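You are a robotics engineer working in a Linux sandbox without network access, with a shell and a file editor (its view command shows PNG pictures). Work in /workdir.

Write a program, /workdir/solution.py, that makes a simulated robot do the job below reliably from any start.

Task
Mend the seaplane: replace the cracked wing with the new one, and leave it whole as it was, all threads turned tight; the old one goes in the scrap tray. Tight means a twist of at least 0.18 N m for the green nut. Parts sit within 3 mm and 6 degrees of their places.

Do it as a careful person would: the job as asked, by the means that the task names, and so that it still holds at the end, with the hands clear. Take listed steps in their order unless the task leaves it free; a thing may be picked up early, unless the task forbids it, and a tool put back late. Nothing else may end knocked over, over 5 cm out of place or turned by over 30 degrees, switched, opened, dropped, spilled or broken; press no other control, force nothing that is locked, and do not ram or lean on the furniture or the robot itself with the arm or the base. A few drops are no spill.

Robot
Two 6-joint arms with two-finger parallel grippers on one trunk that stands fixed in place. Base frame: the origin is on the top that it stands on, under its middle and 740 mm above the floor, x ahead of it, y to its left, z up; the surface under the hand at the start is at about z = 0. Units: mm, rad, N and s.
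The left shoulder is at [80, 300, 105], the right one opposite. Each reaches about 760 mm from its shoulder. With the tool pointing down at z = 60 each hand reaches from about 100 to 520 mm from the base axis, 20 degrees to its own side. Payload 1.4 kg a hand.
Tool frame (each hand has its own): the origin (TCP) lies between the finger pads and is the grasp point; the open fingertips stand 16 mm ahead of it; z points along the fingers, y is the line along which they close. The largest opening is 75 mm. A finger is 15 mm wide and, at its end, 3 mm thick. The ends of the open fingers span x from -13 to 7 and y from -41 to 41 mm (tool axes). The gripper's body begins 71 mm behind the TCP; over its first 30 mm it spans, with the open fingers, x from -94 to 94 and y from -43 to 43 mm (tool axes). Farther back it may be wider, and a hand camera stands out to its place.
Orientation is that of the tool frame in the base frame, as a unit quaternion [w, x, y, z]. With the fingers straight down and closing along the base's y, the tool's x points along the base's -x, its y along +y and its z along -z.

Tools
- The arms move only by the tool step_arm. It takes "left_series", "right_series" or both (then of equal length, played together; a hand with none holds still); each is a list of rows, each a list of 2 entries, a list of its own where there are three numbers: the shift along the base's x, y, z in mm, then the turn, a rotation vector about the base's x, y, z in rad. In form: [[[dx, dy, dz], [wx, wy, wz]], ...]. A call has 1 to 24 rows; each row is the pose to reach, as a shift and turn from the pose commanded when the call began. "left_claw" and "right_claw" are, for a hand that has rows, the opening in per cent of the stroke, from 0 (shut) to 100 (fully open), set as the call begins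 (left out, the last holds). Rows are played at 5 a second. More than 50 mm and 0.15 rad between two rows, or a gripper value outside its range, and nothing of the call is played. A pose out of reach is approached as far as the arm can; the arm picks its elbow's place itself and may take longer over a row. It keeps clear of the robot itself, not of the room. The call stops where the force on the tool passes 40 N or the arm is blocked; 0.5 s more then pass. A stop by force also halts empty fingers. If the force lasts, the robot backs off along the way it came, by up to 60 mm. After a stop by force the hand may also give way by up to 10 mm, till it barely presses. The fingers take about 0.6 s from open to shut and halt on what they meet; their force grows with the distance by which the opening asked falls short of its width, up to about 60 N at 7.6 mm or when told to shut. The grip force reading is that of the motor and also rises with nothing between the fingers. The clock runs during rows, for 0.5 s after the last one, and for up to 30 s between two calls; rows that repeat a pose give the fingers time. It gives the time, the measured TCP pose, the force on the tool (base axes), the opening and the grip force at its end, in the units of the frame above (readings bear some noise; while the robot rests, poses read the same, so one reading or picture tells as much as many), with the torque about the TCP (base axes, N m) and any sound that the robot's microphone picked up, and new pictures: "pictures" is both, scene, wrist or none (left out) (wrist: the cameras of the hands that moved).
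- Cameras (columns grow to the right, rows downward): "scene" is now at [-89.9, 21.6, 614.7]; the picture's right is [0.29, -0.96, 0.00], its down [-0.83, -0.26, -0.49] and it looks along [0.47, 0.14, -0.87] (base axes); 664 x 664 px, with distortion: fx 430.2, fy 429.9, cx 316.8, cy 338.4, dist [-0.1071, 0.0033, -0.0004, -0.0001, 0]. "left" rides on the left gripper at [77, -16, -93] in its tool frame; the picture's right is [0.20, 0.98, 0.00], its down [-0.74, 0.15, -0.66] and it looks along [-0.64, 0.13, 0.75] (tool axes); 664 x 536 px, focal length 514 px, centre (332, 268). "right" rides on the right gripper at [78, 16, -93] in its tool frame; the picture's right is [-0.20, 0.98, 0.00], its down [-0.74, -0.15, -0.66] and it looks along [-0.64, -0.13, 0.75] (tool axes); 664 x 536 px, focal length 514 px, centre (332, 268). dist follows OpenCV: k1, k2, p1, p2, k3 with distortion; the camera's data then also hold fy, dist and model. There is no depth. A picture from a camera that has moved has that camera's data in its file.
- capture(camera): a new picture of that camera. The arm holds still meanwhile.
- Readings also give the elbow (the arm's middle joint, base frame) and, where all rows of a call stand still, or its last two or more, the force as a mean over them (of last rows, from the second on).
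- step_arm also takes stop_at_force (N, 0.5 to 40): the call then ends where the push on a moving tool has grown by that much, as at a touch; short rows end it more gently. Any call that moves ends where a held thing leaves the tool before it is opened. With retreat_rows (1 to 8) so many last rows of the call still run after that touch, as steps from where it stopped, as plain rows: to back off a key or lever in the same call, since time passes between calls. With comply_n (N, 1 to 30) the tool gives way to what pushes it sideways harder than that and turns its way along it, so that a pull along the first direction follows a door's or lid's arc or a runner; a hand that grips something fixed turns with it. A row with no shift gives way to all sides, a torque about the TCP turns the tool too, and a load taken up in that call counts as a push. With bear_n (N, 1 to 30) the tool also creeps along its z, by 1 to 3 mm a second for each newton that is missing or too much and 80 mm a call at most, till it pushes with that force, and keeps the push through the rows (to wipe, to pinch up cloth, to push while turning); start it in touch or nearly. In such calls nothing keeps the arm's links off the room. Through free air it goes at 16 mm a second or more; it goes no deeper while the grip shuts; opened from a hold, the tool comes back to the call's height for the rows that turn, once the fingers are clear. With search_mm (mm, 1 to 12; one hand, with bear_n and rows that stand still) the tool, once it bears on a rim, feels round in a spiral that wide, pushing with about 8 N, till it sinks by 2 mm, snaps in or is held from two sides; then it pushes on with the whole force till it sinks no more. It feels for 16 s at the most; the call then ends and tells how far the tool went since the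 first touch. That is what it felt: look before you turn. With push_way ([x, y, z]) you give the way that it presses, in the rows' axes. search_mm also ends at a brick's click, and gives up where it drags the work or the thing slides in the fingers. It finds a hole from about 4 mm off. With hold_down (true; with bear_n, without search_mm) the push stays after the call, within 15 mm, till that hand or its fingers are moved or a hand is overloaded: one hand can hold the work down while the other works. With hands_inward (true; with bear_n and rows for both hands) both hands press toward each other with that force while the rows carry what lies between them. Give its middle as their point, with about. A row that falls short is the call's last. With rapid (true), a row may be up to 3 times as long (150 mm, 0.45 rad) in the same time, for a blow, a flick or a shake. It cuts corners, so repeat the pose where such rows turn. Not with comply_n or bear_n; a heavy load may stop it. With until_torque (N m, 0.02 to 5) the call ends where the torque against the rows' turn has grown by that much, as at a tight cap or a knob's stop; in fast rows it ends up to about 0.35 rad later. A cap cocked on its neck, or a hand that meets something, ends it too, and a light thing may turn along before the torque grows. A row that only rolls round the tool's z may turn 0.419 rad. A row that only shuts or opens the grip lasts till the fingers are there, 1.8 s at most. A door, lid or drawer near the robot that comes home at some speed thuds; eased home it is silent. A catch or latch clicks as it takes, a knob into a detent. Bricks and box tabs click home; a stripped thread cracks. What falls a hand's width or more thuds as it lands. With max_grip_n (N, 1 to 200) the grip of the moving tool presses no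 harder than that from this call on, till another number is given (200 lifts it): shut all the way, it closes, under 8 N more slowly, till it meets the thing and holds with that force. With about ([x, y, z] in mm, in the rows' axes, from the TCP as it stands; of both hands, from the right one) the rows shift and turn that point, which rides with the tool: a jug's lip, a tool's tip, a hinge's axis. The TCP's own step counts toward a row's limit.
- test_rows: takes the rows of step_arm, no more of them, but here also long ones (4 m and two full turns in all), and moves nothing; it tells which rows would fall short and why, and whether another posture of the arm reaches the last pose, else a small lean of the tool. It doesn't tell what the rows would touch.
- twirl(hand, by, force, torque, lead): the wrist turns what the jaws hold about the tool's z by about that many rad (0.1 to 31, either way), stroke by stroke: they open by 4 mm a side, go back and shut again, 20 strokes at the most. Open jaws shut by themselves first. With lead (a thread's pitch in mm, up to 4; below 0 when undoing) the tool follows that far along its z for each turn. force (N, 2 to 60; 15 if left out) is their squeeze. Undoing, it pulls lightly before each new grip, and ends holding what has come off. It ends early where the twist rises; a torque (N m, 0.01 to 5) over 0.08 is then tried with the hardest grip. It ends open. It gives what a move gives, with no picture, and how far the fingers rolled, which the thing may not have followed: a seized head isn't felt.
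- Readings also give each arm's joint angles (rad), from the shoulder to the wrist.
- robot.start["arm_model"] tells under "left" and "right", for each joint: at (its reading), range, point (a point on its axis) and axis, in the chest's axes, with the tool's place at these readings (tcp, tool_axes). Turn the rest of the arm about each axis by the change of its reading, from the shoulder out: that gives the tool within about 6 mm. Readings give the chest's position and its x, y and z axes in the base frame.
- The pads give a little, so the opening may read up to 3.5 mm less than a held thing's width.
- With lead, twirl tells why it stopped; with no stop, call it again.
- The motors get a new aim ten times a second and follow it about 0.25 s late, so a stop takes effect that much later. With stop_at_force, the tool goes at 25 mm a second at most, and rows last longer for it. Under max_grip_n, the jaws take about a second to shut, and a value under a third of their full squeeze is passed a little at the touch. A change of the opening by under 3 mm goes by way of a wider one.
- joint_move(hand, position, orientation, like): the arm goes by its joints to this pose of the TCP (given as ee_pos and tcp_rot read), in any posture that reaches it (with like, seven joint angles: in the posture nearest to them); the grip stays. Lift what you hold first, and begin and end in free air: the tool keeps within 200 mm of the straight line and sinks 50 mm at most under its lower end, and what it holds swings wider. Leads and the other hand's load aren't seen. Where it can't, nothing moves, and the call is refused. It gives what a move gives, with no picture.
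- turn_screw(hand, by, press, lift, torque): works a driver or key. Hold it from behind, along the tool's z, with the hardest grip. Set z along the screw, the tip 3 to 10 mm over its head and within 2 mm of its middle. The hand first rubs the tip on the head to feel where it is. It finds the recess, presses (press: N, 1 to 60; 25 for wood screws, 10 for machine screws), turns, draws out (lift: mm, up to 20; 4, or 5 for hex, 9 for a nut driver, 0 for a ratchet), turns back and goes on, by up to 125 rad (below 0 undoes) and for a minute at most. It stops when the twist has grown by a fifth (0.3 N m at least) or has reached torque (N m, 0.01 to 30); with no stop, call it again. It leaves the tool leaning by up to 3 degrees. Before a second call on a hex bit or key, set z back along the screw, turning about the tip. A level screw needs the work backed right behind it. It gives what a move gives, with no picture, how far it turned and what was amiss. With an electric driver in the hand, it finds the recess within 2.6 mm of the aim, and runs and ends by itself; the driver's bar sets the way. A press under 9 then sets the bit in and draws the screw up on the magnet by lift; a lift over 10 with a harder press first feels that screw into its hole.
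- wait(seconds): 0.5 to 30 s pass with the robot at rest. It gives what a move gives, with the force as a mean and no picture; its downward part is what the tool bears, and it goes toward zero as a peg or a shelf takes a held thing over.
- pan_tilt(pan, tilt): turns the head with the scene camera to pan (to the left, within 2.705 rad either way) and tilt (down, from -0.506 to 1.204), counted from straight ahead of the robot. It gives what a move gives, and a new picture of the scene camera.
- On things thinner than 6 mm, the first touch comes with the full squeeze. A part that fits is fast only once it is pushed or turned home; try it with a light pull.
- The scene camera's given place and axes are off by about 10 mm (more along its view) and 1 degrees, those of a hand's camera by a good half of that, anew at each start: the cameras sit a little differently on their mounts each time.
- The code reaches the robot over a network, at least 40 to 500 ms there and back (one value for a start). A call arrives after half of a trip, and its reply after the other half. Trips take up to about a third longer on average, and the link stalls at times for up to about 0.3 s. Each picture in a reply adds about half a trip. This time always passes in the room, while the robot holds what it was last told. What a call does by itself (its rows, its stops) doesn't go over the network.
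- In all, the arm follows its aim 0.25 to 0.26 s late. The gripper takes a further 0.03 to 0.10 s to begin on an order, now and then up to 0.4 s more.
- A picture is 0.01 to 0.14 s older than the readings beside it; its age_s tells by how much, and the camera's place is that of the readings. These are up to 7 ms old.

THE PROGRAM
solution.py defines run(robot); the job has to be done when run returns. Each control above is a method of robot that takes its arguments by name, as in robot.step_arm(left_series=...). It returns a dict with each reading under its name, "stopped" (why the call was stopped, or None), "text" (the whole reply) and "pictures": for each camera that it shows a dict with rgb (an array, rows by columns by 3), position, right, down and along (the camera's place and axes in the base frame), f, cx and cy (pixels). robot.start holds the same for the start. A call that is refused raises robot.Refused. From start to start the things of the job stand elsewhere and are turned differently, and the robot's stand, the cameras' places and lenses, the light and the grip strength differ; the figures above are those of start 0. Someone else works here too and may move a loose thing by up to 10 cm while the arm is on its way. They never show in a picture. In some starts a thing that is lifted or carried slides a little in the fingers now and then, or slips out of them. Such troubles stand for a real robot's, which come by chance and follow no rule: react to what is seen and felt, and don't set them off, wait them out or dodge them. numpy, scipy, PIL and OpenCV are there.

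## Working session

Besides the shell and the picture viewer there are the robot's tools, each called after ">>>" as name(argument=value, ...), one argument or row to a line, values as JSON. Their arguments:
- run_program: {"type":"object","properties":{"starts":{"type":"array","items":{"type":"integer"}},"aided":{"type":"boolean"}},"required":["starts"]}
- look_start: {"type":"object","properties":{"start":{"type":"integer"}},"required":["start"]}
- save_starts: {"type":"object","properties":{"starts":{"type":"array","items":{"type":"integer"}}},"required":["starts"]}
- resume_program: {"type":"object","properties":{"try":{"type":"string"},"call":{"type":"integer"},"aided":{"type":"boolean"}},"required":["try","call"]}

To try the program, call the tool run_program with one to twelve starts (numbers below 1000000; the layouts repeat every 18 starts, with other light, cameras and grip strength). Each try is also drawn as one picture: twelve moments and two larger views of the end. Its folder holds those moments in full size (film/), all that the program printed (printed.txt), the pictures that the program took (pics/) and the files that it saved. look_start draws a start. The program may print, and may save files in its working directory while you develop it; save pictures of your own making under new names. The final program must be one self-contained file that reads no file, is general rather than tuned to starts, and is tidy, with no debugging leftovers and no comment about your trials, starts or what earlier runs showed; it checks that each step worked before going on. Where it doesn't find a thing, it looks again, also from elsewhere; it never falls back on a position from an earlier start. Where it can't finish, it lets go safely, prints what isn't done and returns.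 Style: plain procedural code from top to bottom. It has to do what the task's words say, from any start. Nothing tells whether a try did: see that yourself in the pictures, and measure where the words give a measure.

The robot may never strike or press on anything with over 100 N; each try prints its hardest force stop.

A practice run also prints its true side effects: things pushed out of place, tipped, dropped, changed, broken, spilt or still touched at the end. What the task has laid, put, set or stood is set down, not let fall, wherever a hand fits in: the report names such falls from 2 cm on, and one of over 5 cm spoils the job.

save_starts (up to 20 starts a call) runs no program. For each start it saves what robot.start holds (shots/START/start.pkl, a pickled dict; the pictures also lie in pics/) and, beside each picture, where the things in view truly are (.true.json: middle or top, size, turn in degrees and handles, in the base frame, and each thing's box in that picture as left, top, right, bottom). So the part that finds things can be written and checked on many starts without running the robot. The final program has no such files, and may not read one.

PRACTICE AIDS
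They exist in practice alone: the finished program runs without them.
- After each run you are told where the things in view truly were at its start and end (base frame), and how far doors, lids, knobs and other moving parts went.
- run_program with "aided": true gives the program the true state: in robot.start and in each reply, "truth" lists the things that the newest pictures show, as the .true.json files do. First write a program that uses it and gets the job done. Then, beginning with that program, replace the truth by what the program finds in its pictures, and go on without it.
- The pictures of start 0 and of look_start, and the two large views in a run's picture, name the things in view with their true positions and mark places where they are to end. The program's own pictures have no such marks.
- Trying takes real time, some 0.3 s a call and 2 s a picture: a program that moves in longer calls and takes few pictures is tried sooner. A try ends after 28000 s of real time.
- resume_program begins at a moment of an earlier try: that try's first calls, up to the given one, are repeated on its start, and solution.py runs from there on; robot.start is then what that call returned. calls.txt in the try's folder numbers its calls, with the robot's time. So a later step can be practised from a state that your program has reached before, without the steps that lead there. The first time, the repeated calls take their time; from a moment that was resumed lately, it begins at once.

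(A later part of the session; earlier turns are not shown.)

```bash
cd /workdir && cut -c1-200 runs/016_start0/log.txt | sed -n '/SURVEY/,$p' | head -90
```

```text
[37] SURVEY {'body': array([217.6,  73.7,   0. , -69.5,   0. ]), 'leaflet': array([545., 180.,   0.,   3.,   0.]), 'tray': array([ 347.5, -117.5,    0. ,    0. ,    0. ]), 'new wing': array([372.5, 33
[37] ===== 1 unscrew first nut sim 111.7 real 67
[37] choose_turner = (left,0.00) 
[37] reach_nut left first nut 0.00 1
[39]  travel = None l [206.9 105.7 173.2  20.5   0.2] F[-0.2  3.4 -2.4] Mz -0.02 w43.9 err[0.9 1.2 0.7 0.2] spare 3
[40]   fit#28 n5 r30 204/302=0.68 d [-1.1 -0.1 -0.1  0.1  0.1 -0. ] sd [0.1 0.2 0.1 0.1 0.1 0.1]
[40]   fit#29 n1 r10 43/58=0.74 d [ 0. -0.  0. -0. -0. -0.] sd [0.1 0.1 0.3 0.2 0.2 1.1]
[40]   fit#30 n1 r10 43/58=0.74 d [ 0.  -0.   0.  -0.  -0.  19.9] sd [0.1 0.1 0.3 0.2 0.2 1.1]
[40]   fit#31 n1 r10 42/58=0.72 d [  0.   -0.    0.1  -0.   -0.  -19.9] sd [0.1 0.1 0.3 0.2 0.2 1.1]
[40]  look_at_nut = True NUT [-33.  -0. 136.  -0.   0.] z 136.05 drift [-1.1 -0.1  0.  -0.   0. ]
[41]  glide = None l [204.1 105.9 146.5  20.3   0.8] F[ 0.8 -0.6  1.4] Mz 0.00 w43.9 err[-1.4  0.4 -0.1  0.8] spare 9
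[42]   fit#32 n5 r34 183/274=0.67 d [ 1.   0.   0.4  0.1 -0.1  0.1] sd [0.1 0.2 0.1 0.1 0.1 0.1]
[42]   fit#33 n1 r10 35/57=0.61 d [ 0.  -0.  -0.1 -0.   0.   0.1] sd [0.1 0.1 0.3 0.2 0.2 1.2]
[42]   fit#34 n1 r10 36/57=0.63 d [ 0.  -0.  -0.1 -0.   0.  20. ] sd [0.1 0.1 0.3 0.2 0.2 1.2]
[42]   fit#35 n1 r10 35/57=0.61 d [  0.   -0.   -0.1  -0.    0.  -19.7] sd [0.1 0.1 0.3 0.2 0.2 1.3]
[42]  look_at_nut = True NUT [-33.   -0.  136.   -0.1   0. ] z 135.96 drift [-0.1 -0.1  0.   0.   0. ]
[43] roll = None l [204.7 104.3 146.7  20.5   0.4] F[ 2.2 -2.3  2.2] Mz -0.03 w43.9 err[-1.2 -0.3  0.3  0.4] spare 9
[44] glide = None l [205.2 104.7 146.3  20.4   0.3] F[-0.5  0.5  0.2] Mz 0.04 w43.9 err[-0.7  0.1 -0.1  0.3] spare 9
[45] close_on = True l [205.3 104.8 146.   20.4   0.1] F[-0.1  0.6  0.4] Mz 0.00 w26.2
[47] roll = None l [ 204.9  104.6  147.2 -159.9    0.4] F[0.6 0.3 0.7] Mz -0.03 w26.1 err[-1.1  0.1 -0.3  0.6] spare 10
[48] glide = None l [ 205.1  105.   147.1 -159.1    0.1] F[-1.6 -0.4 -3.7] Mz -0.01 w26.1 err[-0.9  0.4 -0.1  0.4] spare 10
[50]  TRUTH {'seaplane b': [(258, 83, 70, -69, 0)], 'cabin bloc': [(227, 71, 100, -69, 0)], 'yellow win': [(227, 71, 123, -69, 0)], 'green nut': [(215, 102, 137, 110, 0), (238, 40, 136, -69, 0)], 'cra
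[50]  fit#36 n5 r35 256/329=0.78 d [-1.  -0.2  0.2  0.   0.1  1.1] sd [0.1 0.1 0.1 0.1 0.1 0.1]
[50]  fit#37 n1 r10 47/57=0.82 d [ 0.1  0.  -0.1  0.  -0.  -0.8] sd [0.1 0.1 0.2 0.2 0.2 1. ]
[50]  fit#38 n1 r10 47/60=0.78 d [ 0.1  0.  -0.2  0.  -0.  19.3] sd [0.1 0.1 0.2 0.2 0.2 1. ]
[50]  fit#39 n1 r10 47/57=0.82 d [  0.1   0.   -0.1   0.   -0.  -20.7] sd [0.1 0.1 0.2 0.2 0.2 1. ]
[50] look_at_nut = True NUT [-33.   -0.  136.8 179.2   0. ] z 136.84 drift [-1.1 -0.3  0.   1.1  0. ]
[52] roll = None l [204.8 106.8 147.5  21.    0.2] F[ 0.9 -1.6  1.3] Mz 0.02 w44.3 err[-0.   1.5  0.2  0.3] spare 9
[53] glide = None l [204.4 106.4 147.1  21.    0.2] F[ 0.6 -0.2 -0.1] Mz -0.04 w44.3 err[-0.4  1.1 -0.2  0.3] spare 9
[54] glide = None l [203.3 105.6 147.4  20.6   0.2] F[-0.4 -1.4  0.5] Mz 0.03 w44.3 err[-1.4  0.3  0.1  0.4] spare 9
[55] glide = None l [203.5 105.7 147.1  20.4   0.1] F[-0.2 -0.5  0.1] Mz -0.02 w44.3 err[-1.2  0.4 -0.3  0.4] spare 9
[56] close_on = True l [204.3 104.9 147.3  20.4   0.2] F[ 0.4 -0.9  0.6] Mz 0.04 w26.4
[58] roll = None l [ 203.8  105.   148.4 -159.     0.7] F[ 2.2 -1.8  0.1] Mz -0.01 w26.4 err[-1.6  0.2  0.1  0.7] spare 9
[59] glide = None l [ 204.2  105.3  148.4 -158.6    0.4] F[-2.1 -1.4 -0.7] Mz -0.01 w26.4 err[-1.3  0.5 -0.1  0.7] spare 9
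[61]  TRUTH {'green nut': [(215, 102, 138, -70, 0), (238, 40, 136, -69, 0)]}
[61]  fit#40 n5 r35 261/343=0.76 d [-0.4  0.8  0.1  0.1  0.1  0.1] sd [0.1 0.1 0.1 0.1 0.1 0.1]
[61]  fit#41 n1 r10 45/60=0.75 d [-0.1 -0.  -0.1 -0.   0.   0.7] sd [0.1 0.1 0.2 0.2 0.2 1. ]
[61]  fit#42 n1 r10 45/60=0.75 d [-0.1 -0.  -0.1 -0.   0.  20.6] sd [0.1 0.1 0.2 0.2 0.2 1. ]
[61]  fit#43 n1 r10 45/60=0.75 d [ -0.1  -0.   -0.   -0.    0.  -19.2] sd [0.1 0.1 0.2 0.2 0.2 1. ]
[61] look_at_nut = True NUT [-33.   -0.  137.8  -0.1   0. ] z 137.79 drift [-1.5  0.6  0.   1.2  0. ]
[63] roll = None l [204.6 106.1 148.7  21.9   0.1] F[ 0.7 -0.6  0.9] Mz 0.00 w44.5 err[-0.7  0.1  0.4  0.2] spare 9
[64] close_on = True l [204.6 106.2 148.7  21.4   0.2] F[ 0.  -1.5  0.1] Mz -0.03 w26.1
[66] roll = None l [ 203.4  105.6  149.8 -158.8    0.4] F[-1.1  1.2  0.4] Mz -0.01 w26.1 err[-2.3  0.4  0.5  0.6] spare 9
[67] glide = None l [ 204.   105.7  149.3 -158.1    0.2] F[-0.1 -1.2  1.7] Mz -0.05 w26.1 err[-1.7  0.5 -0.4  0.3] spare 9
[69]  TRUTH {'seaplane b': [(258, 84, 70, -69, 0)], 'cabin bloc': [(227, 72, 100, -69, 0)], 'yellow win': [(227, 72, 123, -69, 0)], 'green nut': [(214, 103, 139, 111, 0), (239, 41, 136, -69, 0)], 'cra
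[69]  fit#44 n5 r35 260/335=0.78 d [-0.4 -0.8  0.  -0.   0.1  0.3] sd [0.1 0.1 0.1 0.1 0.1 0.1]
[69]  fit#45 n1 r10 45/60=0.75 d [ 0.1  0.   0.   0.  -0.   0.1] sd [0.1 0.1 0.2 0.2 0.2 1. ]
[69]  fit#46 n1 r10 45/60=0.75 d [ 0.1  0.  -0.   0.  -0.  20. ] sd [0.1 0.1 0.2 0.2 0.2 1. ]
[69]  fit#47 n1 r10 45/60=0.75 d [  0.1   0.    0.    0.   -0.  -19.8] sd [0.1 0.1 0.2 0.2 0.2 1. ]
[69] look_at_nut = True NUT [ -33.    -0.   138.8 -180.     0. ] z 138.79 drift [-1.9 -0.2  0.   1.5  0. ]
[71] roll = None l [204.4 106.6 149.2  22.4   0.2] F[1.2 0.1 0.2] Mz 0.02 w44.4 err[ 0.1  0.7 -0.   0.4] spare 8
[72] close_on = True l [204.  106.1 149.   21.9   0.2] F[1.  0.8 0.5] Mz -0.04 w26.4
[74] roll = None l [ 203.1  104.6  150.7 -158.3    0.5] F[-1.1  0.1 -0.9] Mz -0.03 w26.4 err[-1.8 -0.8  0.4  0.6] spare 9
[75] glide = None l [ 203.2  105.8  150.5 -158.     0.3] F[-0.5 -1.1 -0.8] Mz -0.05 w26.4 err[-1.7  0.4 -0.2  0.3] spare 9
[77]  TRUTH {'seaplane b': [(257, 85, 70, -68, 0)], 'cabin bloc': [(226, 72, 100, -68, 0)], 'yellow win': [(226, 72, 123, -68, 0)], 'green nut': [(214, 103, 140, -69, 0), (239, 42, 136, -68, 0)], 'cra
[77]  fit#48 n5 r34 269/348=0.77 d [-0.7  0.6  0.2  0.   0.1  1. ] sd [0.1 0.1 0.1 0.1 0.1 0.1]
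[77]  fit#49 n1 r10 45/60=0.75 d [-0.1 -0.   0.  -0.   0.  -0.7] sd [0.1 0.1 0.2 0.2 0.2 1.1]
[77]  fit#50 n1 r10 45/60=0.75 d [-0.1 -0.  -0.  -0.   0.  19.1] sd [0.1 0.1 0.2 0.2 0.2 1.1]
[77]  fit#51 n1 r10 45/60=0.75 d [ -0.1  -0.    0.   -0.    0.  -20.6] sd [0.1 0.1 0.2 0.2 0.2 1.1]
[77] look_at_nut = True NUT [-33.   -0.  139.8  -0.7   0. ] z 139.81 drift [-2.6  0.3  0.   2.5  0. ]
[79] roll = None l [203.8 108.2 149.5  22.7   0.5] F[-0.4 -1.3 -1.4] Mz 0.04 w44.4 err[-0.2  1.6 -0.8  0.6] spare 8
[80] glide = None l [202.9 107.8 149.6  22.3   0.4] F[0.1 0.5 0.1] Mz 0.04 w44.4 err[-1.2  1.3 -0.7  0.4] spare 8
[81] glide = None l [203.3 106.7 150.   21.8   0.1] F[ 0.9 -0.2 -0.3] Mz 0.02 w44.4 err[-0.8  0.1 -0.4  0.5] spare 8
[82] close_on = True l [203.6 106.1 150.2  21.7   0.1] F[-0.8  0.3  0.1] Mz -0.02 w26.4
[84] roll = None l [ 203.3  106.2  151.2 -157.9    0.4] F[ 0.8 -1.7  0.7] Mz -0.06 w26.4 err[-1.3  0.3 -0.1  0.5] spare 9
[85] glide = None l [ 203.4  106.5  151.1 -157.6    0.3] F[-0.5 -0.2 -0.7] Mz -0.12 w26.4 err[-1.1  0.5 -0.1  0.3] spare 9
[87]  TRUTH {'seaplane b': [(257, 86, 70, -68, 0)], 'cabin bloc': [(226, 73, 100, -68, 0)], 'yellow win': [(226, 73, 123, -68, 0)], 'green nut': [(214, 104, 141, 111, 0), (239, 42, 136, -68, 0)], 'cra
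[87]  fit#52 n5 r35 262/334=0.78 d [-0.2  0.5  0.2  0.1  0.1  0. ] sd [0.1 0.1 0.1 0.1 0.1 0.1]
[87]  fit#53 n1 r10 43/60=0.72 d [ 0.1  0.   0.   0.  -0.   0.2] sd [0.1 0.1 0.2 0.2 0.2 1. ]
[87]  fit#54 n1 r10 43/60=0.72 d [ 0.1  0.  -0.   0.  -0.  20.1] sd [0.1 0.1 0.2 0.2 0.2 1. ]
[87]  fit#55 n1 r10 44/60=0.73 d [  0.1   0.    0.    0.   -0.  -19.6] sd [0.1 0.1 0.2 0.2 0.2 1. ]
[87] look_at_nut = True NUT [-33.   -0.  140.9 179.6   0. ] z 140.85 drift [-2.8  0.7  0.   2.5  0. ]
[89] roll = None l [202.2 108.2 151.3  22.6   0.3] F[-0.4  0.5 -0.7] Mz 0.04 w44.3 err[-2.2  1.3 -0.   0.3] spare 8
[90] glide = None l [202.3 108.1 151.   22.3   0.4] F[-0.1  0.3 -0.1] Mz -0.01 w44.3 err[-2.1  1.2 -0.3  0.6] spare 8
[91] glide = None l [204.  107.  151.3  22.3   0. ] F[ 0.5  0.  -0.5] Mz 0.05 w44.3 err[-0.3  0.1 -0.1  0.4] spare 8
[92] close_on = True l [204.6 106.7 151.9  22.6   0.2] F[0.8 0.5 0. ] Mz -0.02 w26.3
[94] roll = None l [ 202.6  106.5  152.9 -156.9    0.6] F[ 1.6 -1.   2.8] Mz -0.05 w26.3 err[-2.2  0.2  0.6  0.7] spare 8
[95] glide = None l [ 203.1  106.9  152.8 -157.1    0.5] F[-0.8 -0.5  3. ] Mz 0.00 w26.3 err[-1.8  0.6 -0.1  0.5] spare 8
[97]  TRUTH {'seaplane b': [(258, 86, 70, -68, 0)], 'cabin bloc': [(227, 73, 100, -68, 0)], 'yellow win': [(227, 73, 123, -68, 0)], 'green nut': [(214, 104, 142, -68, 0), (239, 43, 136, -68, 0)], 'cra
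[97]  fit#56 n5 r35 267/342=0.78 d [-0.2  0.2  0.   0.   0.  -0. ] sd [0.1 0.1 0.1 0.1 0.1 0.1]
[97]  fit#57 n1 r10 46/60=0.77 d [-0.1 -0.  -0.  -0.   0.   0.5] sd [0.1 0.1 0.2 0.2 0.2 1. ]
[97]  fit#58 n1 r10 45/60=0.75 d [-0.1 -0.  -0.1 -0.   0.  20.4] sd [0.1 0.1 0.2 0.2 0.2 1. ]
[97]  fit#59 n1 r10 46/60=0.77 d [ -0.1  -0.    0.   -0.    0.  -19.4] sd [0.1 0.1 0.2 0.2 0.2 1. ]
[97] look_at_nut = True NUT [-33.   -0.  141.8   0.1   0. ] z 141.82 drift [-3.   0.9  0.   2.5  0. ]
[99] roll = None l [204.7 108.2 152.9  23.8   0.5] F[-0.3  1.2 -1.2] Mz 0.03 w44.1 err[0.2 1.1 0.6 0.8] spare 8
[100] glide = None l [203.4 107.4 152.7  23.    0.3] F[ 0.1 -0.1  1. ] Mz 0.02 w44.1 err[-1.   0.3  0.4  0.4] spare 8
[101] glide = None l [203.4 107.6 151.9  22.8   0.2] F[ 0.4 -1.4  0.1] Mz -0.03 w44.1 err[-1.1  0.4 -0.5  0.4] spare 8
[102] glide = None l [204.2 107.7 151.3  22.9   0.1] F[-0.8  1.1 -1. ] Mz 0.01 w44.1 err[-0.3  0.5 -1.   0.2] spare 8
[103] close_on = True l [204.8 107.4 151.9  23.    0.1] F[-0.9  0.5 -0.6] Mz -0.01 w26.3
[105] roll = None l [ 203.4  105.9  153.6 -157.2    0.8] F[-0.6  0.2  0.3] Mz -0.05 w26.3 err[-1.5 -0.6  0.3  0.9] spare 8
```

```bash
cd /workdir && cut -c1-200 runs/016_start0/log.txt | tail -75 | head -60
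```

```text
[144] close_on = True l [203.6 107.9 156.6  23.    0. ] F[-0.2  0.4  0.1] Mz 0.02 w26.3
[146] roll = None l [ 203.1  107.9  157.7 -156.7    0.5] F[ 1.   0.7 -0.3] Mz -0.05 w26.1 err[-1.4  0.6  0.3  0.5] spare 7
[147] glide = None l [ 203.5  108.1  157.5 -156.3    0.2] F[ 1.4 -1.2  1.7] Mz -0.04 w26.1 err[-1.1  0.9 -0.1  0.4] spare 7
[149]  TRUTH {'seaplane b': [(257, 88, 70, -67, 0)], 'cabin bloc': [(227, 75, 100, -67, 0)], 'yellow win': [(227, 75, 123, -67, 0)], 'green nut': [(214, 105, 147, 112, 0), (240, 44, 136, -67, 0)], 'cr
[149]  fit#76 n5 r33 276/348=0.79 d [-0.6 -0.1  0.1  0.1  0.1  0.2] sd [0.1 0.1 0.1 0.1 0.1 0.1]
[149]  fit#77 n1 r10 44/60=0.73 d [ 0.1  0.  -0.  -0.  -0.  -0.5] sd [0.1 0.1 0.2 0.2 0.2 1. ]
[149]  fit#78 n1 r10 45/60=0.75 d [ 0.1  0.  -0.  -0.  -0.  19.3] sd [0.1 0.1 0.2 0.2 0.2 1. ]
[149]  fit#79 n1 r10 44/60=0.73 d [  0.1   0.    0.   -0.   -0.  -20.4] sd [0.1 0.1 0.2 0.2 0.2 1. ]
[149] look_at_nut = True NUT [-33.   -0.  146.8 179.    0. ] z 146.77 drift [-4.4  1.1  0.   3.2  0. ]
[151] roll = None l [203.2 109.2 156.9  23.    0.3] F[-0.3 -1.2  0.4] Mz 0.01 w44.1 err[-0.5  0.9 -0.4  0.3] spare 7
[152] glide = None l [203.2 108.7 157.1  22.6   0.2] F[ 0.1 -0.2  0.2] Mz -0.02 w44.1 err[-0.5  0.3 -0.2  0.2] spare 7
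[153] close_on = True l [203.3 108.2 156.7  22.4   0.2] F[ 1.1 -0.5  0. ] Mz -0.02 w26.0
[155] roll = None l [ 203.1  106.9  158.9 -157.2    0.4] F[-0.9  1.5 -0.6] Mz -0.01 w26.0 err[-1.1 -0.8  0.6  0.4] spare 7
[156] glide = None l [ 203.1  107.3  159.  -157.2    0.4] F[ 0.3 -1.6  0.2] Mz 0.00 w26.0 err[-1.  -0.4  0.1  0.4] spare 7
[158]  TRUTH {'seaplane b': [(257, 87, 70, -66, 0)], 'cabin bloc': [(227, 74, 100, -66, 0)], 'yellow win': [(227, 74, 123, -66, 0)], 'green nut': [(214, 104, 148, -68, 0), (241, 44, 136, -66, 0)], 'cr
[158]  fit#80 n5 r33 275/355=0.77 d [0.9 0.4 0.1 0.1 0.  1. ] sd [0.2 0.1 0.1 0.1 0.1 0.1]
[158]  fit#81 n1 r10 46/57=0.81 d [-0.1 -0.  -0.  -0.   0.  -0.8] sd [0.1 0.1 0.2 0.2 0.2 1. ]
[158]  fit#82 n1 r10 46/57=0.81 d [-0.1 -0.  -0.1 -0.   0.  19.1] sd [0.1 0.1 0.2 0.2 0.2 1. ]
[158]  fit#83 n1 r10 45/57=0.79 d [ -0.1   0.   -0.   -0.    0.  -20.7] sd [0.1 0.1 0.2 0.2 0.2 1. ]
[158] look_at_nut = True NUT [-33.   -0.  147.7  -1.8   0. ] z 147.73 drift [-3.6  1.5  0.   4.2  0. ]
[160] roll = None l [203.1 107.3 159.3  23.    0.3] F[-0.2  0.5 -0.9] Mz 0.04 w44.3 err[-0.8 -0.2  1.   0.3] spare 6
[161] glide = None l [202.9 107.5 157.9  22.8   0.1] F[1.6 0.5 1.1] Mz -0.02 w44.3 err[-1.1  0.  -0.3  0.2] spare 6
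[162] glide = None l [202.8 108.1 157.9  22.7   0.1] F[-0.1  0.4 -0.5] Mz 0.01 w44.3 err[-1.1  0.6 -0.3  0.3] spare 6
[163] glide = None l [204.  108.2 158.3  23.1   0.2] F[ 0.3  0.2 -0.3] Mz 0.00 w44.3 err[0.1 0.8 0.1 0.3] spare 6
[164] close_on = True l [204.6 108.3 158.4  23.1   0.4] F[ 0.6 -0.7 -0.1] Mz -0.03 w26.4
[166] roll = None l [ 202.5  106.8  158.7 -156.9    0.8] F[ 0.7 -2.1  2.3] Mz 0.01 w26.4 err[-1.8 -0.1  0.2  0.8] spare 7
[167] glide = None l [ 202.8  107.1  158.7 -156.7    0.6] F[-1.9  1.2  0.8] Mz -0.02 w26.4 err[-1.6  0.3 -0.   0.7] spare 7
[168] glide = None l [ 206.4  106.   166.7 -156.7    0.7] F[-0.9  0.2 -1.4] Mz -0.01 w26.4 err[ 3.6 -1.2 -1.   1.3] spare 4
[169] TRUTH {'seaplane b': [(257, 88, 70, -66, 0)], 'green nut': [(219, 103, 156, 112, 0), (241, 44, 136, -66, 0)]}
[169] fit#84 n5 r26 278/363=0.77 d [-0.6  0.1 -0.3  0.1  0.2 -0. ] sd [0.2 0.2 0.1 0.1 0.1 0.1]
[170] glide = None l [ 208.2  107.7  177.4 -156.6    2.6] F[ 0.4  0.1 -0.7] Mz 0.02 w26.4 err[ 1.4  1.6 -1.2  0.5] spare 5
[170] put_aside left
[170]  choose_spot = [ 130. -140.    8.   90.    0.] 
[170]  lay_down left [ 130. -140.    8.   90.    0.]
[171]   travel = None l [ 132.6 -137.1   65.8 -179.5    0.4] F[-0.4  3.2 -1.4] Mz -0.05 w26.4 err[3.9 3.  2.1 0.9] spare 12
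[172]   TRUTH {'green nut': [(144, -138, 54, 90, 1), (241, 44, 136, -66, 0)]}
[172]    fit#85 n1 r27 26/49=0.53 d [ 0.2 -0.9 -0.2 -2.  -1.   0.4] sd [0.2 0.6 1.  1.4 1.3 1.4]
[172]    fit#86 n1 r90 27/49=0.55 d [ 0.2 -0.9 -0.2 -2.1 -1.1  0.4] sd [0.2 0.6 1.  1.4 1.3 1.4]
[172]   check_grip = True 
[172]   lower left [ 130. -140.    8.   90.    0.] (36,18,6,2,-1.50)
[173]    glide = None l [ 125.6 -141.5   54.7  179.8    2.7] F[ 0.2  0.9 -0.7] Mz 0.00 w26.4 err[-2.6 -1.4 -0.3  0.2] spare 15
[174]    glide = None l [ 127.1 -141.7   39.7  179.9    2.8] F[-0.6 -0.6 -0.3] Mz 0.03 w26.4 err[-1.1 -1.7  2.7  0.1] spare 19
[175]    glide = None l [ 128.5 -139.2   23.1  179.9    2.7] F[-0.3 -1.4  0.7] Mz 0.03 w26.4 err[ 0.3  0.9 -1.9  0. ] spare 21
[176]    glide = None l [ 128.7 -140.3   22.5  179.9    2.8] F[ 0.5 -0.8  0.1] Mz -0.01 w26.4 err[ 0.5 -0.2  1.5  0.3] spare 22
[177]    glide = None l [ 128.9 -140.5   20.3  179.9    2.7] F[ 0.5 -0.2  3.3] Mz 0.03 w26.4 err[ 0.7 -0.4  2.8  0.1] spare 23
[179]   glide = None l [ 127.9 -140.    47.2  179.9    2.9] F[-1.5  1.6 -0.8] Mz 0.00 w44.4 err[-0.7 -0.2 -6.6  0.4] spare 15
[180]    TRUTH {'green nut': [(140, -141, 8, 89, 0), (241, 44, 136, -66, 0)]}
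[180]    fit#87 n1 r30 46/60=0.77 d [ 0.3 -0.5  1.2 -0.1 -0.1 -0.1] sd [0.2 0.4 0.7 0.8 0.7 1.1]
[180]   look_at = 1.33 
[180] ===== 2 unscrew second nut sim 442.4 real 380
[180] choose_turner = (left,0.00) 
[180] reach_nut left second nut 0.00 1
[180]  travel RAISED Stuck('the left hand has no free way')
[180] reach_nut RAISED Stuck('the left hand has no free way')
[180] Traceback (most recent call last):
  File "solution.py", line 1642, in run
    step(*what)
    ~~~~^^^^^^^
  File "solution.py", line 1448, in unscrew
    reach_nut(hand, name, lean, 1)
```

```bash
cd /workdir && cut -c1-200 runs/016_start15/log.txt | grep -v 'fit#' | sed -n '/SURVEY/,$p' | grep -v -e ' glide' -e '^\[[0-9]*\] glide' | cut -c1-190 | head -60
```

```text
[40] SURVEY {'body': array([ 349.9, -115.3,    0. , -103.6,    0. ]), 'leaflet': array([560. , -62.5,   0. ,  -6. ,   0. ]), 'tray': array([ 350. , -287.5,    0. ,   -6. ,    0. ]), 'new win
[40] ===== 1 unscrew first nut sim 112.4 real 69
[40] choose_turner = (right,0.21) 
[40] reach_nut right first nut 0.21 1
[42]  travel = None r [355.4 -83.6 174.9 166.3  12. ] F[-3.8 -2.7 -3.6] Mz 0.06 w44.0 err[ 1.  -1.1  1.6  0.1] spare 6
[43]  look_at_nut = True NUT [-33.    0.  136.    0.1   0. ] z 135.98 drift [-0.2 -0.2  0.   0.   0. ]
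[45]  look_at_nut = True NUT [-33.   0. 136.  -0.   0.] z 136.00 drift [ 0.1 -0.1  0.  -0.   0. ]
[46] roll = None r [353.8 -82.6 146.4 166.4  11.9] F[1.6 1.4 1.1] Mz 0.05 w44.0 err[-0.5 -0.  -0.9  0.3] spare 13
[50] close_on = True r [354.6 -83.  146.8 166.4  12.3] F[ 1.6 -1.1  1.2] Mz 0.01 w26.4
[51] roll = None r [360.6 -88.6 147.8 -54.6  11.9] F[-4.6 -3.3 -0.5] Mz -0.09 w26.3 err[ 0.9 -2.7 -0.2  0.7] spare 4
[54]  TRUTH {'seaplane b': [(386, -105, 70, -99, 0)], 'cabin bloc': [(353, -100, 100, -99, 0)], 'yellow win': [(353, -100, 123, -99, 0)], 'green nut': [(358, -67, 137, 39, 0), (348, -133, 13
[54] look_at_nut = True NUT [-33.    0.  136.7 138.    0. ] z 136.67 drift [0.1 1.5 0.  2.  0. ]
[56] roll = None r [355.1 -79.8 148.6 126.7  12.1] F[-2.7 -2.8 -2. ] Mz 0.05 w44.2 err[-0.9  1.   0.6  0.3] spare 4
[60] close_on = True r [356.3 -82.2 146.7 126.1  12.1] F[-0.3 -0.4  0.1] Mz -0.07 w26.4
[62] roll = None r [359.4 -86.9 148.2 -54.   12. ] F[ 0.   0.4 -2. ] Mz -0.08 w26.4 err[-0.2 -0.9 -0.8  0.3] spare 3
[65]  TRUTH {'seaplane b': [(386, -105, 70, -98, 0)], 'cabin bloc': [(353, -100, 100, -98, 0)], 'yellow win': [(353, -100, 123, -98, 0)], 'green nut': [(358, -68, 138, -141, 0), (348, -133, 
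[65] look_at_nut = True NUT [-33.    0.  137.6 -42.7   0. ] z 137.63 drift [0.4 1.7 0.  2.2 0. ]
[66] roll = None r [ 353.8  -81.5  151.  -173.    11.6] F[-0.8 -0.3 -1.2] Mz 0.03 w44.5 err[-0.9  2.6  2.   1.2] spare 15
[70] close_on = True r [ 355.5  -84.6  150.9 -174.5   12.5] F[ 0.9 -0.4  0.3] Mz -0.05 w26.2
[71] roll = None r [358.7 -87.  151.2 -55.   12.7] F[0.8 0.7 2. ] Mz -0.06 w26.2 err[-0.9 -1.   1.6  1.2] spare 3
[74]  TRUTH {'seaplane b': [(386, -106, 70, -98, 0)], 'cabin bloc': [(353, -101, 100, -98, 0)], 'yellow win': [(353, -101, 123, -98, 0)], 'green nut': [(357, -68, 138, -21, 0), (348, -134, 1
[74] look_at_nut = True NUT [-33.    0.  138.3  76.5   0. ] z 138.26 drift [1.9 2.1 0.  2.9 0. ]
[75] roll = None r [ 356.   -83.4  147.6 -173.5   11.2] F[2.6 1.2 0.6] Mz 0.03 w44.2 err[ 1.6  2.1 -2.   1.2] spare 15
[79] close_on = True r [ 354.9  -85.7  149.9 -174.4   12.3] F[-0.7  0.1 -0.3] Mz -0.02 w26.1
[80] roll = None r [358.8 -87.9 150.7 -54.6  12.2] F[ 0.4  0.8 -0.3] Mz -0.06 w26.2 err[-0.8 -0.7  0.4  0.5] spare 3
[83]  TRUTH {'seaplane b': [(385, -106, 70, -98, 0)], 'cabin bloc': [(352, -101, 100, -98, 0)], 'yellow win': [(352, -101, 123, -98, 0)], 'green nut': [(357, -69, 139, 99, 0), (348, -134, 13
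[83] look_at_nut = True NUT [ -33.     0.   139.  -164.8    0. ] z 138.95 drift [2.4 2.2 0.  2.9 0. ]
[84] roll = None r [ 355.3  -82.8  151.3 -174.5   11.8] F[1.8 2.6 0.8] Mz 0.00 w44.1 err[0.9 3.2 1.  1.1] spare 15
[88] close_on = True r [ 355.   -86.3  150.5 -175.8   12.6] F[-1.7  0.4 -0.3] Mz 0.03 w26.5
[89] roll = None r [357.4 -88.1 151.  -58.7  13.1] F[0.2 1.6 0. ] Mz -0.02 w26.5 err[-2.  -0.3  0.1  1.2] spare 4
[92]  TRUTH {'seaplane b': [(385, -106, 70, -97, 0)], 'cabin bloc': [(352, -102, 100, -97, 0)], 'yellow win': [(352, -102, 123, -97, 0)], 'green nut': [(357, -69, 140, -145, 0), (348, -135, 
[92] look_at_nut = True NUT [-33.    0.  139.6 -47.3   0. ] z 139.64 drift [2.8 1.9 0.  3.1 0. ]
[93] roll = None r [ 354.7  -85.4  150.4 -177.    10.6] F[ 2.   1.  -0.2] Mz 0.03 w44.4 err[ 1.   0.8 -0.6  1.7] spare 14
[97] close_on = True r [ 354.4  -85.9  152.  -178.1   12.7] F[-0.1  0.4 -0.8] Mz -0.04 w26.2
[98] roll = None r [357.8 -87.1 152.6 -59.   12.2] F[-0.9  0.3  0.4] Mz -0.06 w26.2 err[-1.2  1.1  1.   0.7] spare 4
[101]  TRUTH {'green nut': [(357, -69, 140, -25, 0), (348, -135, 136, -97, 0)]}
[101] look_at_nut = True NUT [-33.    0.  140.3  72.4   0. ] z 140.27 drift [2.6 1.5 0.  3.2 0. ]
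[102] roll = None r [ 353.9  -85.9  152.7 -177.3   11.6] F[2.  0.9 1.5] Mz 0.01 w44.3 err[ 0.5 -0.   1.2  0.9] spare 14
[106] close_on = True r [ 354.9  -85.9  152.1 -178.3   12.6] F[-0.5 -0.5 -0.4] Mz 0.01 w26.2
[107] roll = None r [356.7 -87.8 152.6 -58.6  12.3] F[-0.7  0.3  0.9] Mz -0.04 w26.2 err[-2.   0.   0.4  0.5] spare 4
[110]  TRUTH {'green nut': [(356, -69, 141, 95, 0), (348, -135, 136, -97, 0)]}
[110] look_at_nut = True NUT [ -33.     0.   140.9 -167.6    0. ] z 140.95 drift [2.8 1.5 0.  3.3 0. ]
[111] roll = None r [ 353.5  -85.8  153.5 -177.2   11.6] F[0.2 0.1 0.3] Mz 0.03 w44.4 err[0.3 0.3 1.3 0.8] spare 14
[115] close_on = True r [ 354.2  -86.   153.1 -178.3   12.4] F[-1.4 -2.4 -0.6] Mz 0.01 w26.3
[116] roll = None r [356.4 -87.8 153.8 -58.5  12.7] F[-0.6 -0.6  0.7] Mz -0.04 w26.3 err[-2.2  0.3  0.9  0.9] spare 3
[119]  TRUTH {'seaplane b': [(385, -107, 70, -97, 0)], 'cabin bloc': [(352, -103, 100, -97, 0)], 'yellow win': [(352, -103, 123, -97, 0)], 'green nut': [(356, -70, 142, -146, 0), (348, -135,
[119] look_at_nut = True NUT [-33.    0.  141.6 -48.4   0. ] z 141.64 drift [3.2 1.1 0.  3.6 0. ]
[120] roll = None r [ 354.3  -85.5  151.6 -177.8   11.3] F[0.8 1.5 0.4] Mz 0.06 w44.4 err[ 1.7  0.8 -1.3  1.1] spare 14
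[124] close_on = True r [ 351.2  -86.4  152.7 -178.1   11.9] F[-0.7 -0.2  0.4] Mz 0.01 w26.3
[125] roll = None r [359.9 -90.6 153.8 -58.5  12. ] F[-2.8 -0.4  0.5] Mz -0.07 w26.3 err[ 1.8 -2.2  0.2  0.5] spare 3
[128]  TRUTH {'cabin bloc': [(352, -102, 100, -97, 0)], 'yellow win': [(352, -102, 123, -97, 0)], 'green nut': [(356, -70, 142, -25, 0), (348, -135, 136, -97, 0)], 'cracked wi': [(352, -102,
[128] look_at_nut = True NUT [-33.    0.  142.3  71.5   0. ] z 142.26 drift [2.4 0.4 0.  3.5 0. ]
[129] roll = None r [ 349.6  -81.6  154.6 -177.9   12.5] F[-3.7 -2.1 -3.5] Mz 0.04 w44.0 err[-2.7  3.6  1.1  0.9] spare 14
[131] close_on = True r [ 353.4  -85.7  153.8 -178.9   12.1] F[-0.3 -0.6  0.4] Mz 0.00 w26.1
[132] roll = None r [356.5 -88.  154.3 -58.5  12.1] F[-4.7 -1.3  0.4] Mz -0.04 w26.1 err[-1.4 -0.5  0.1  0.8] spare 3
[135]  TRUTH {'seaplane b': [(385, -106, 70, -97, 0)], 'green nut': [(356, -69, 143, 95, 0), (348, -135, 136, -97, 0)]}
[135] look_at_nut = True NUT [ -33.     0.   142.9 -167.2    0. ] z 142.94 drift [2.3 0.7 0.  3.2 0. ]
[136] roll = None r [ 352.4  -83.1  153.2 -177.1   11.5] F[2.6 0.1 0.9] Mz 0.06 w44.3 err[-0.3  2.3 -1.   1.1] spare 14
[140] close_on = True r [ 350.9  -86.   155.4 -177.7   11.9] F[-1.1 -0.2 -0.5] Mz -0.04 w26.4
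[141] roll = None r [358.  -89.7 155.9 -62.3  11.8] F[-4.4 -2.7 -0.6] Mz -0.04 w26.4 err[ 0.  -2.1  1.   0.4] spare 4
```

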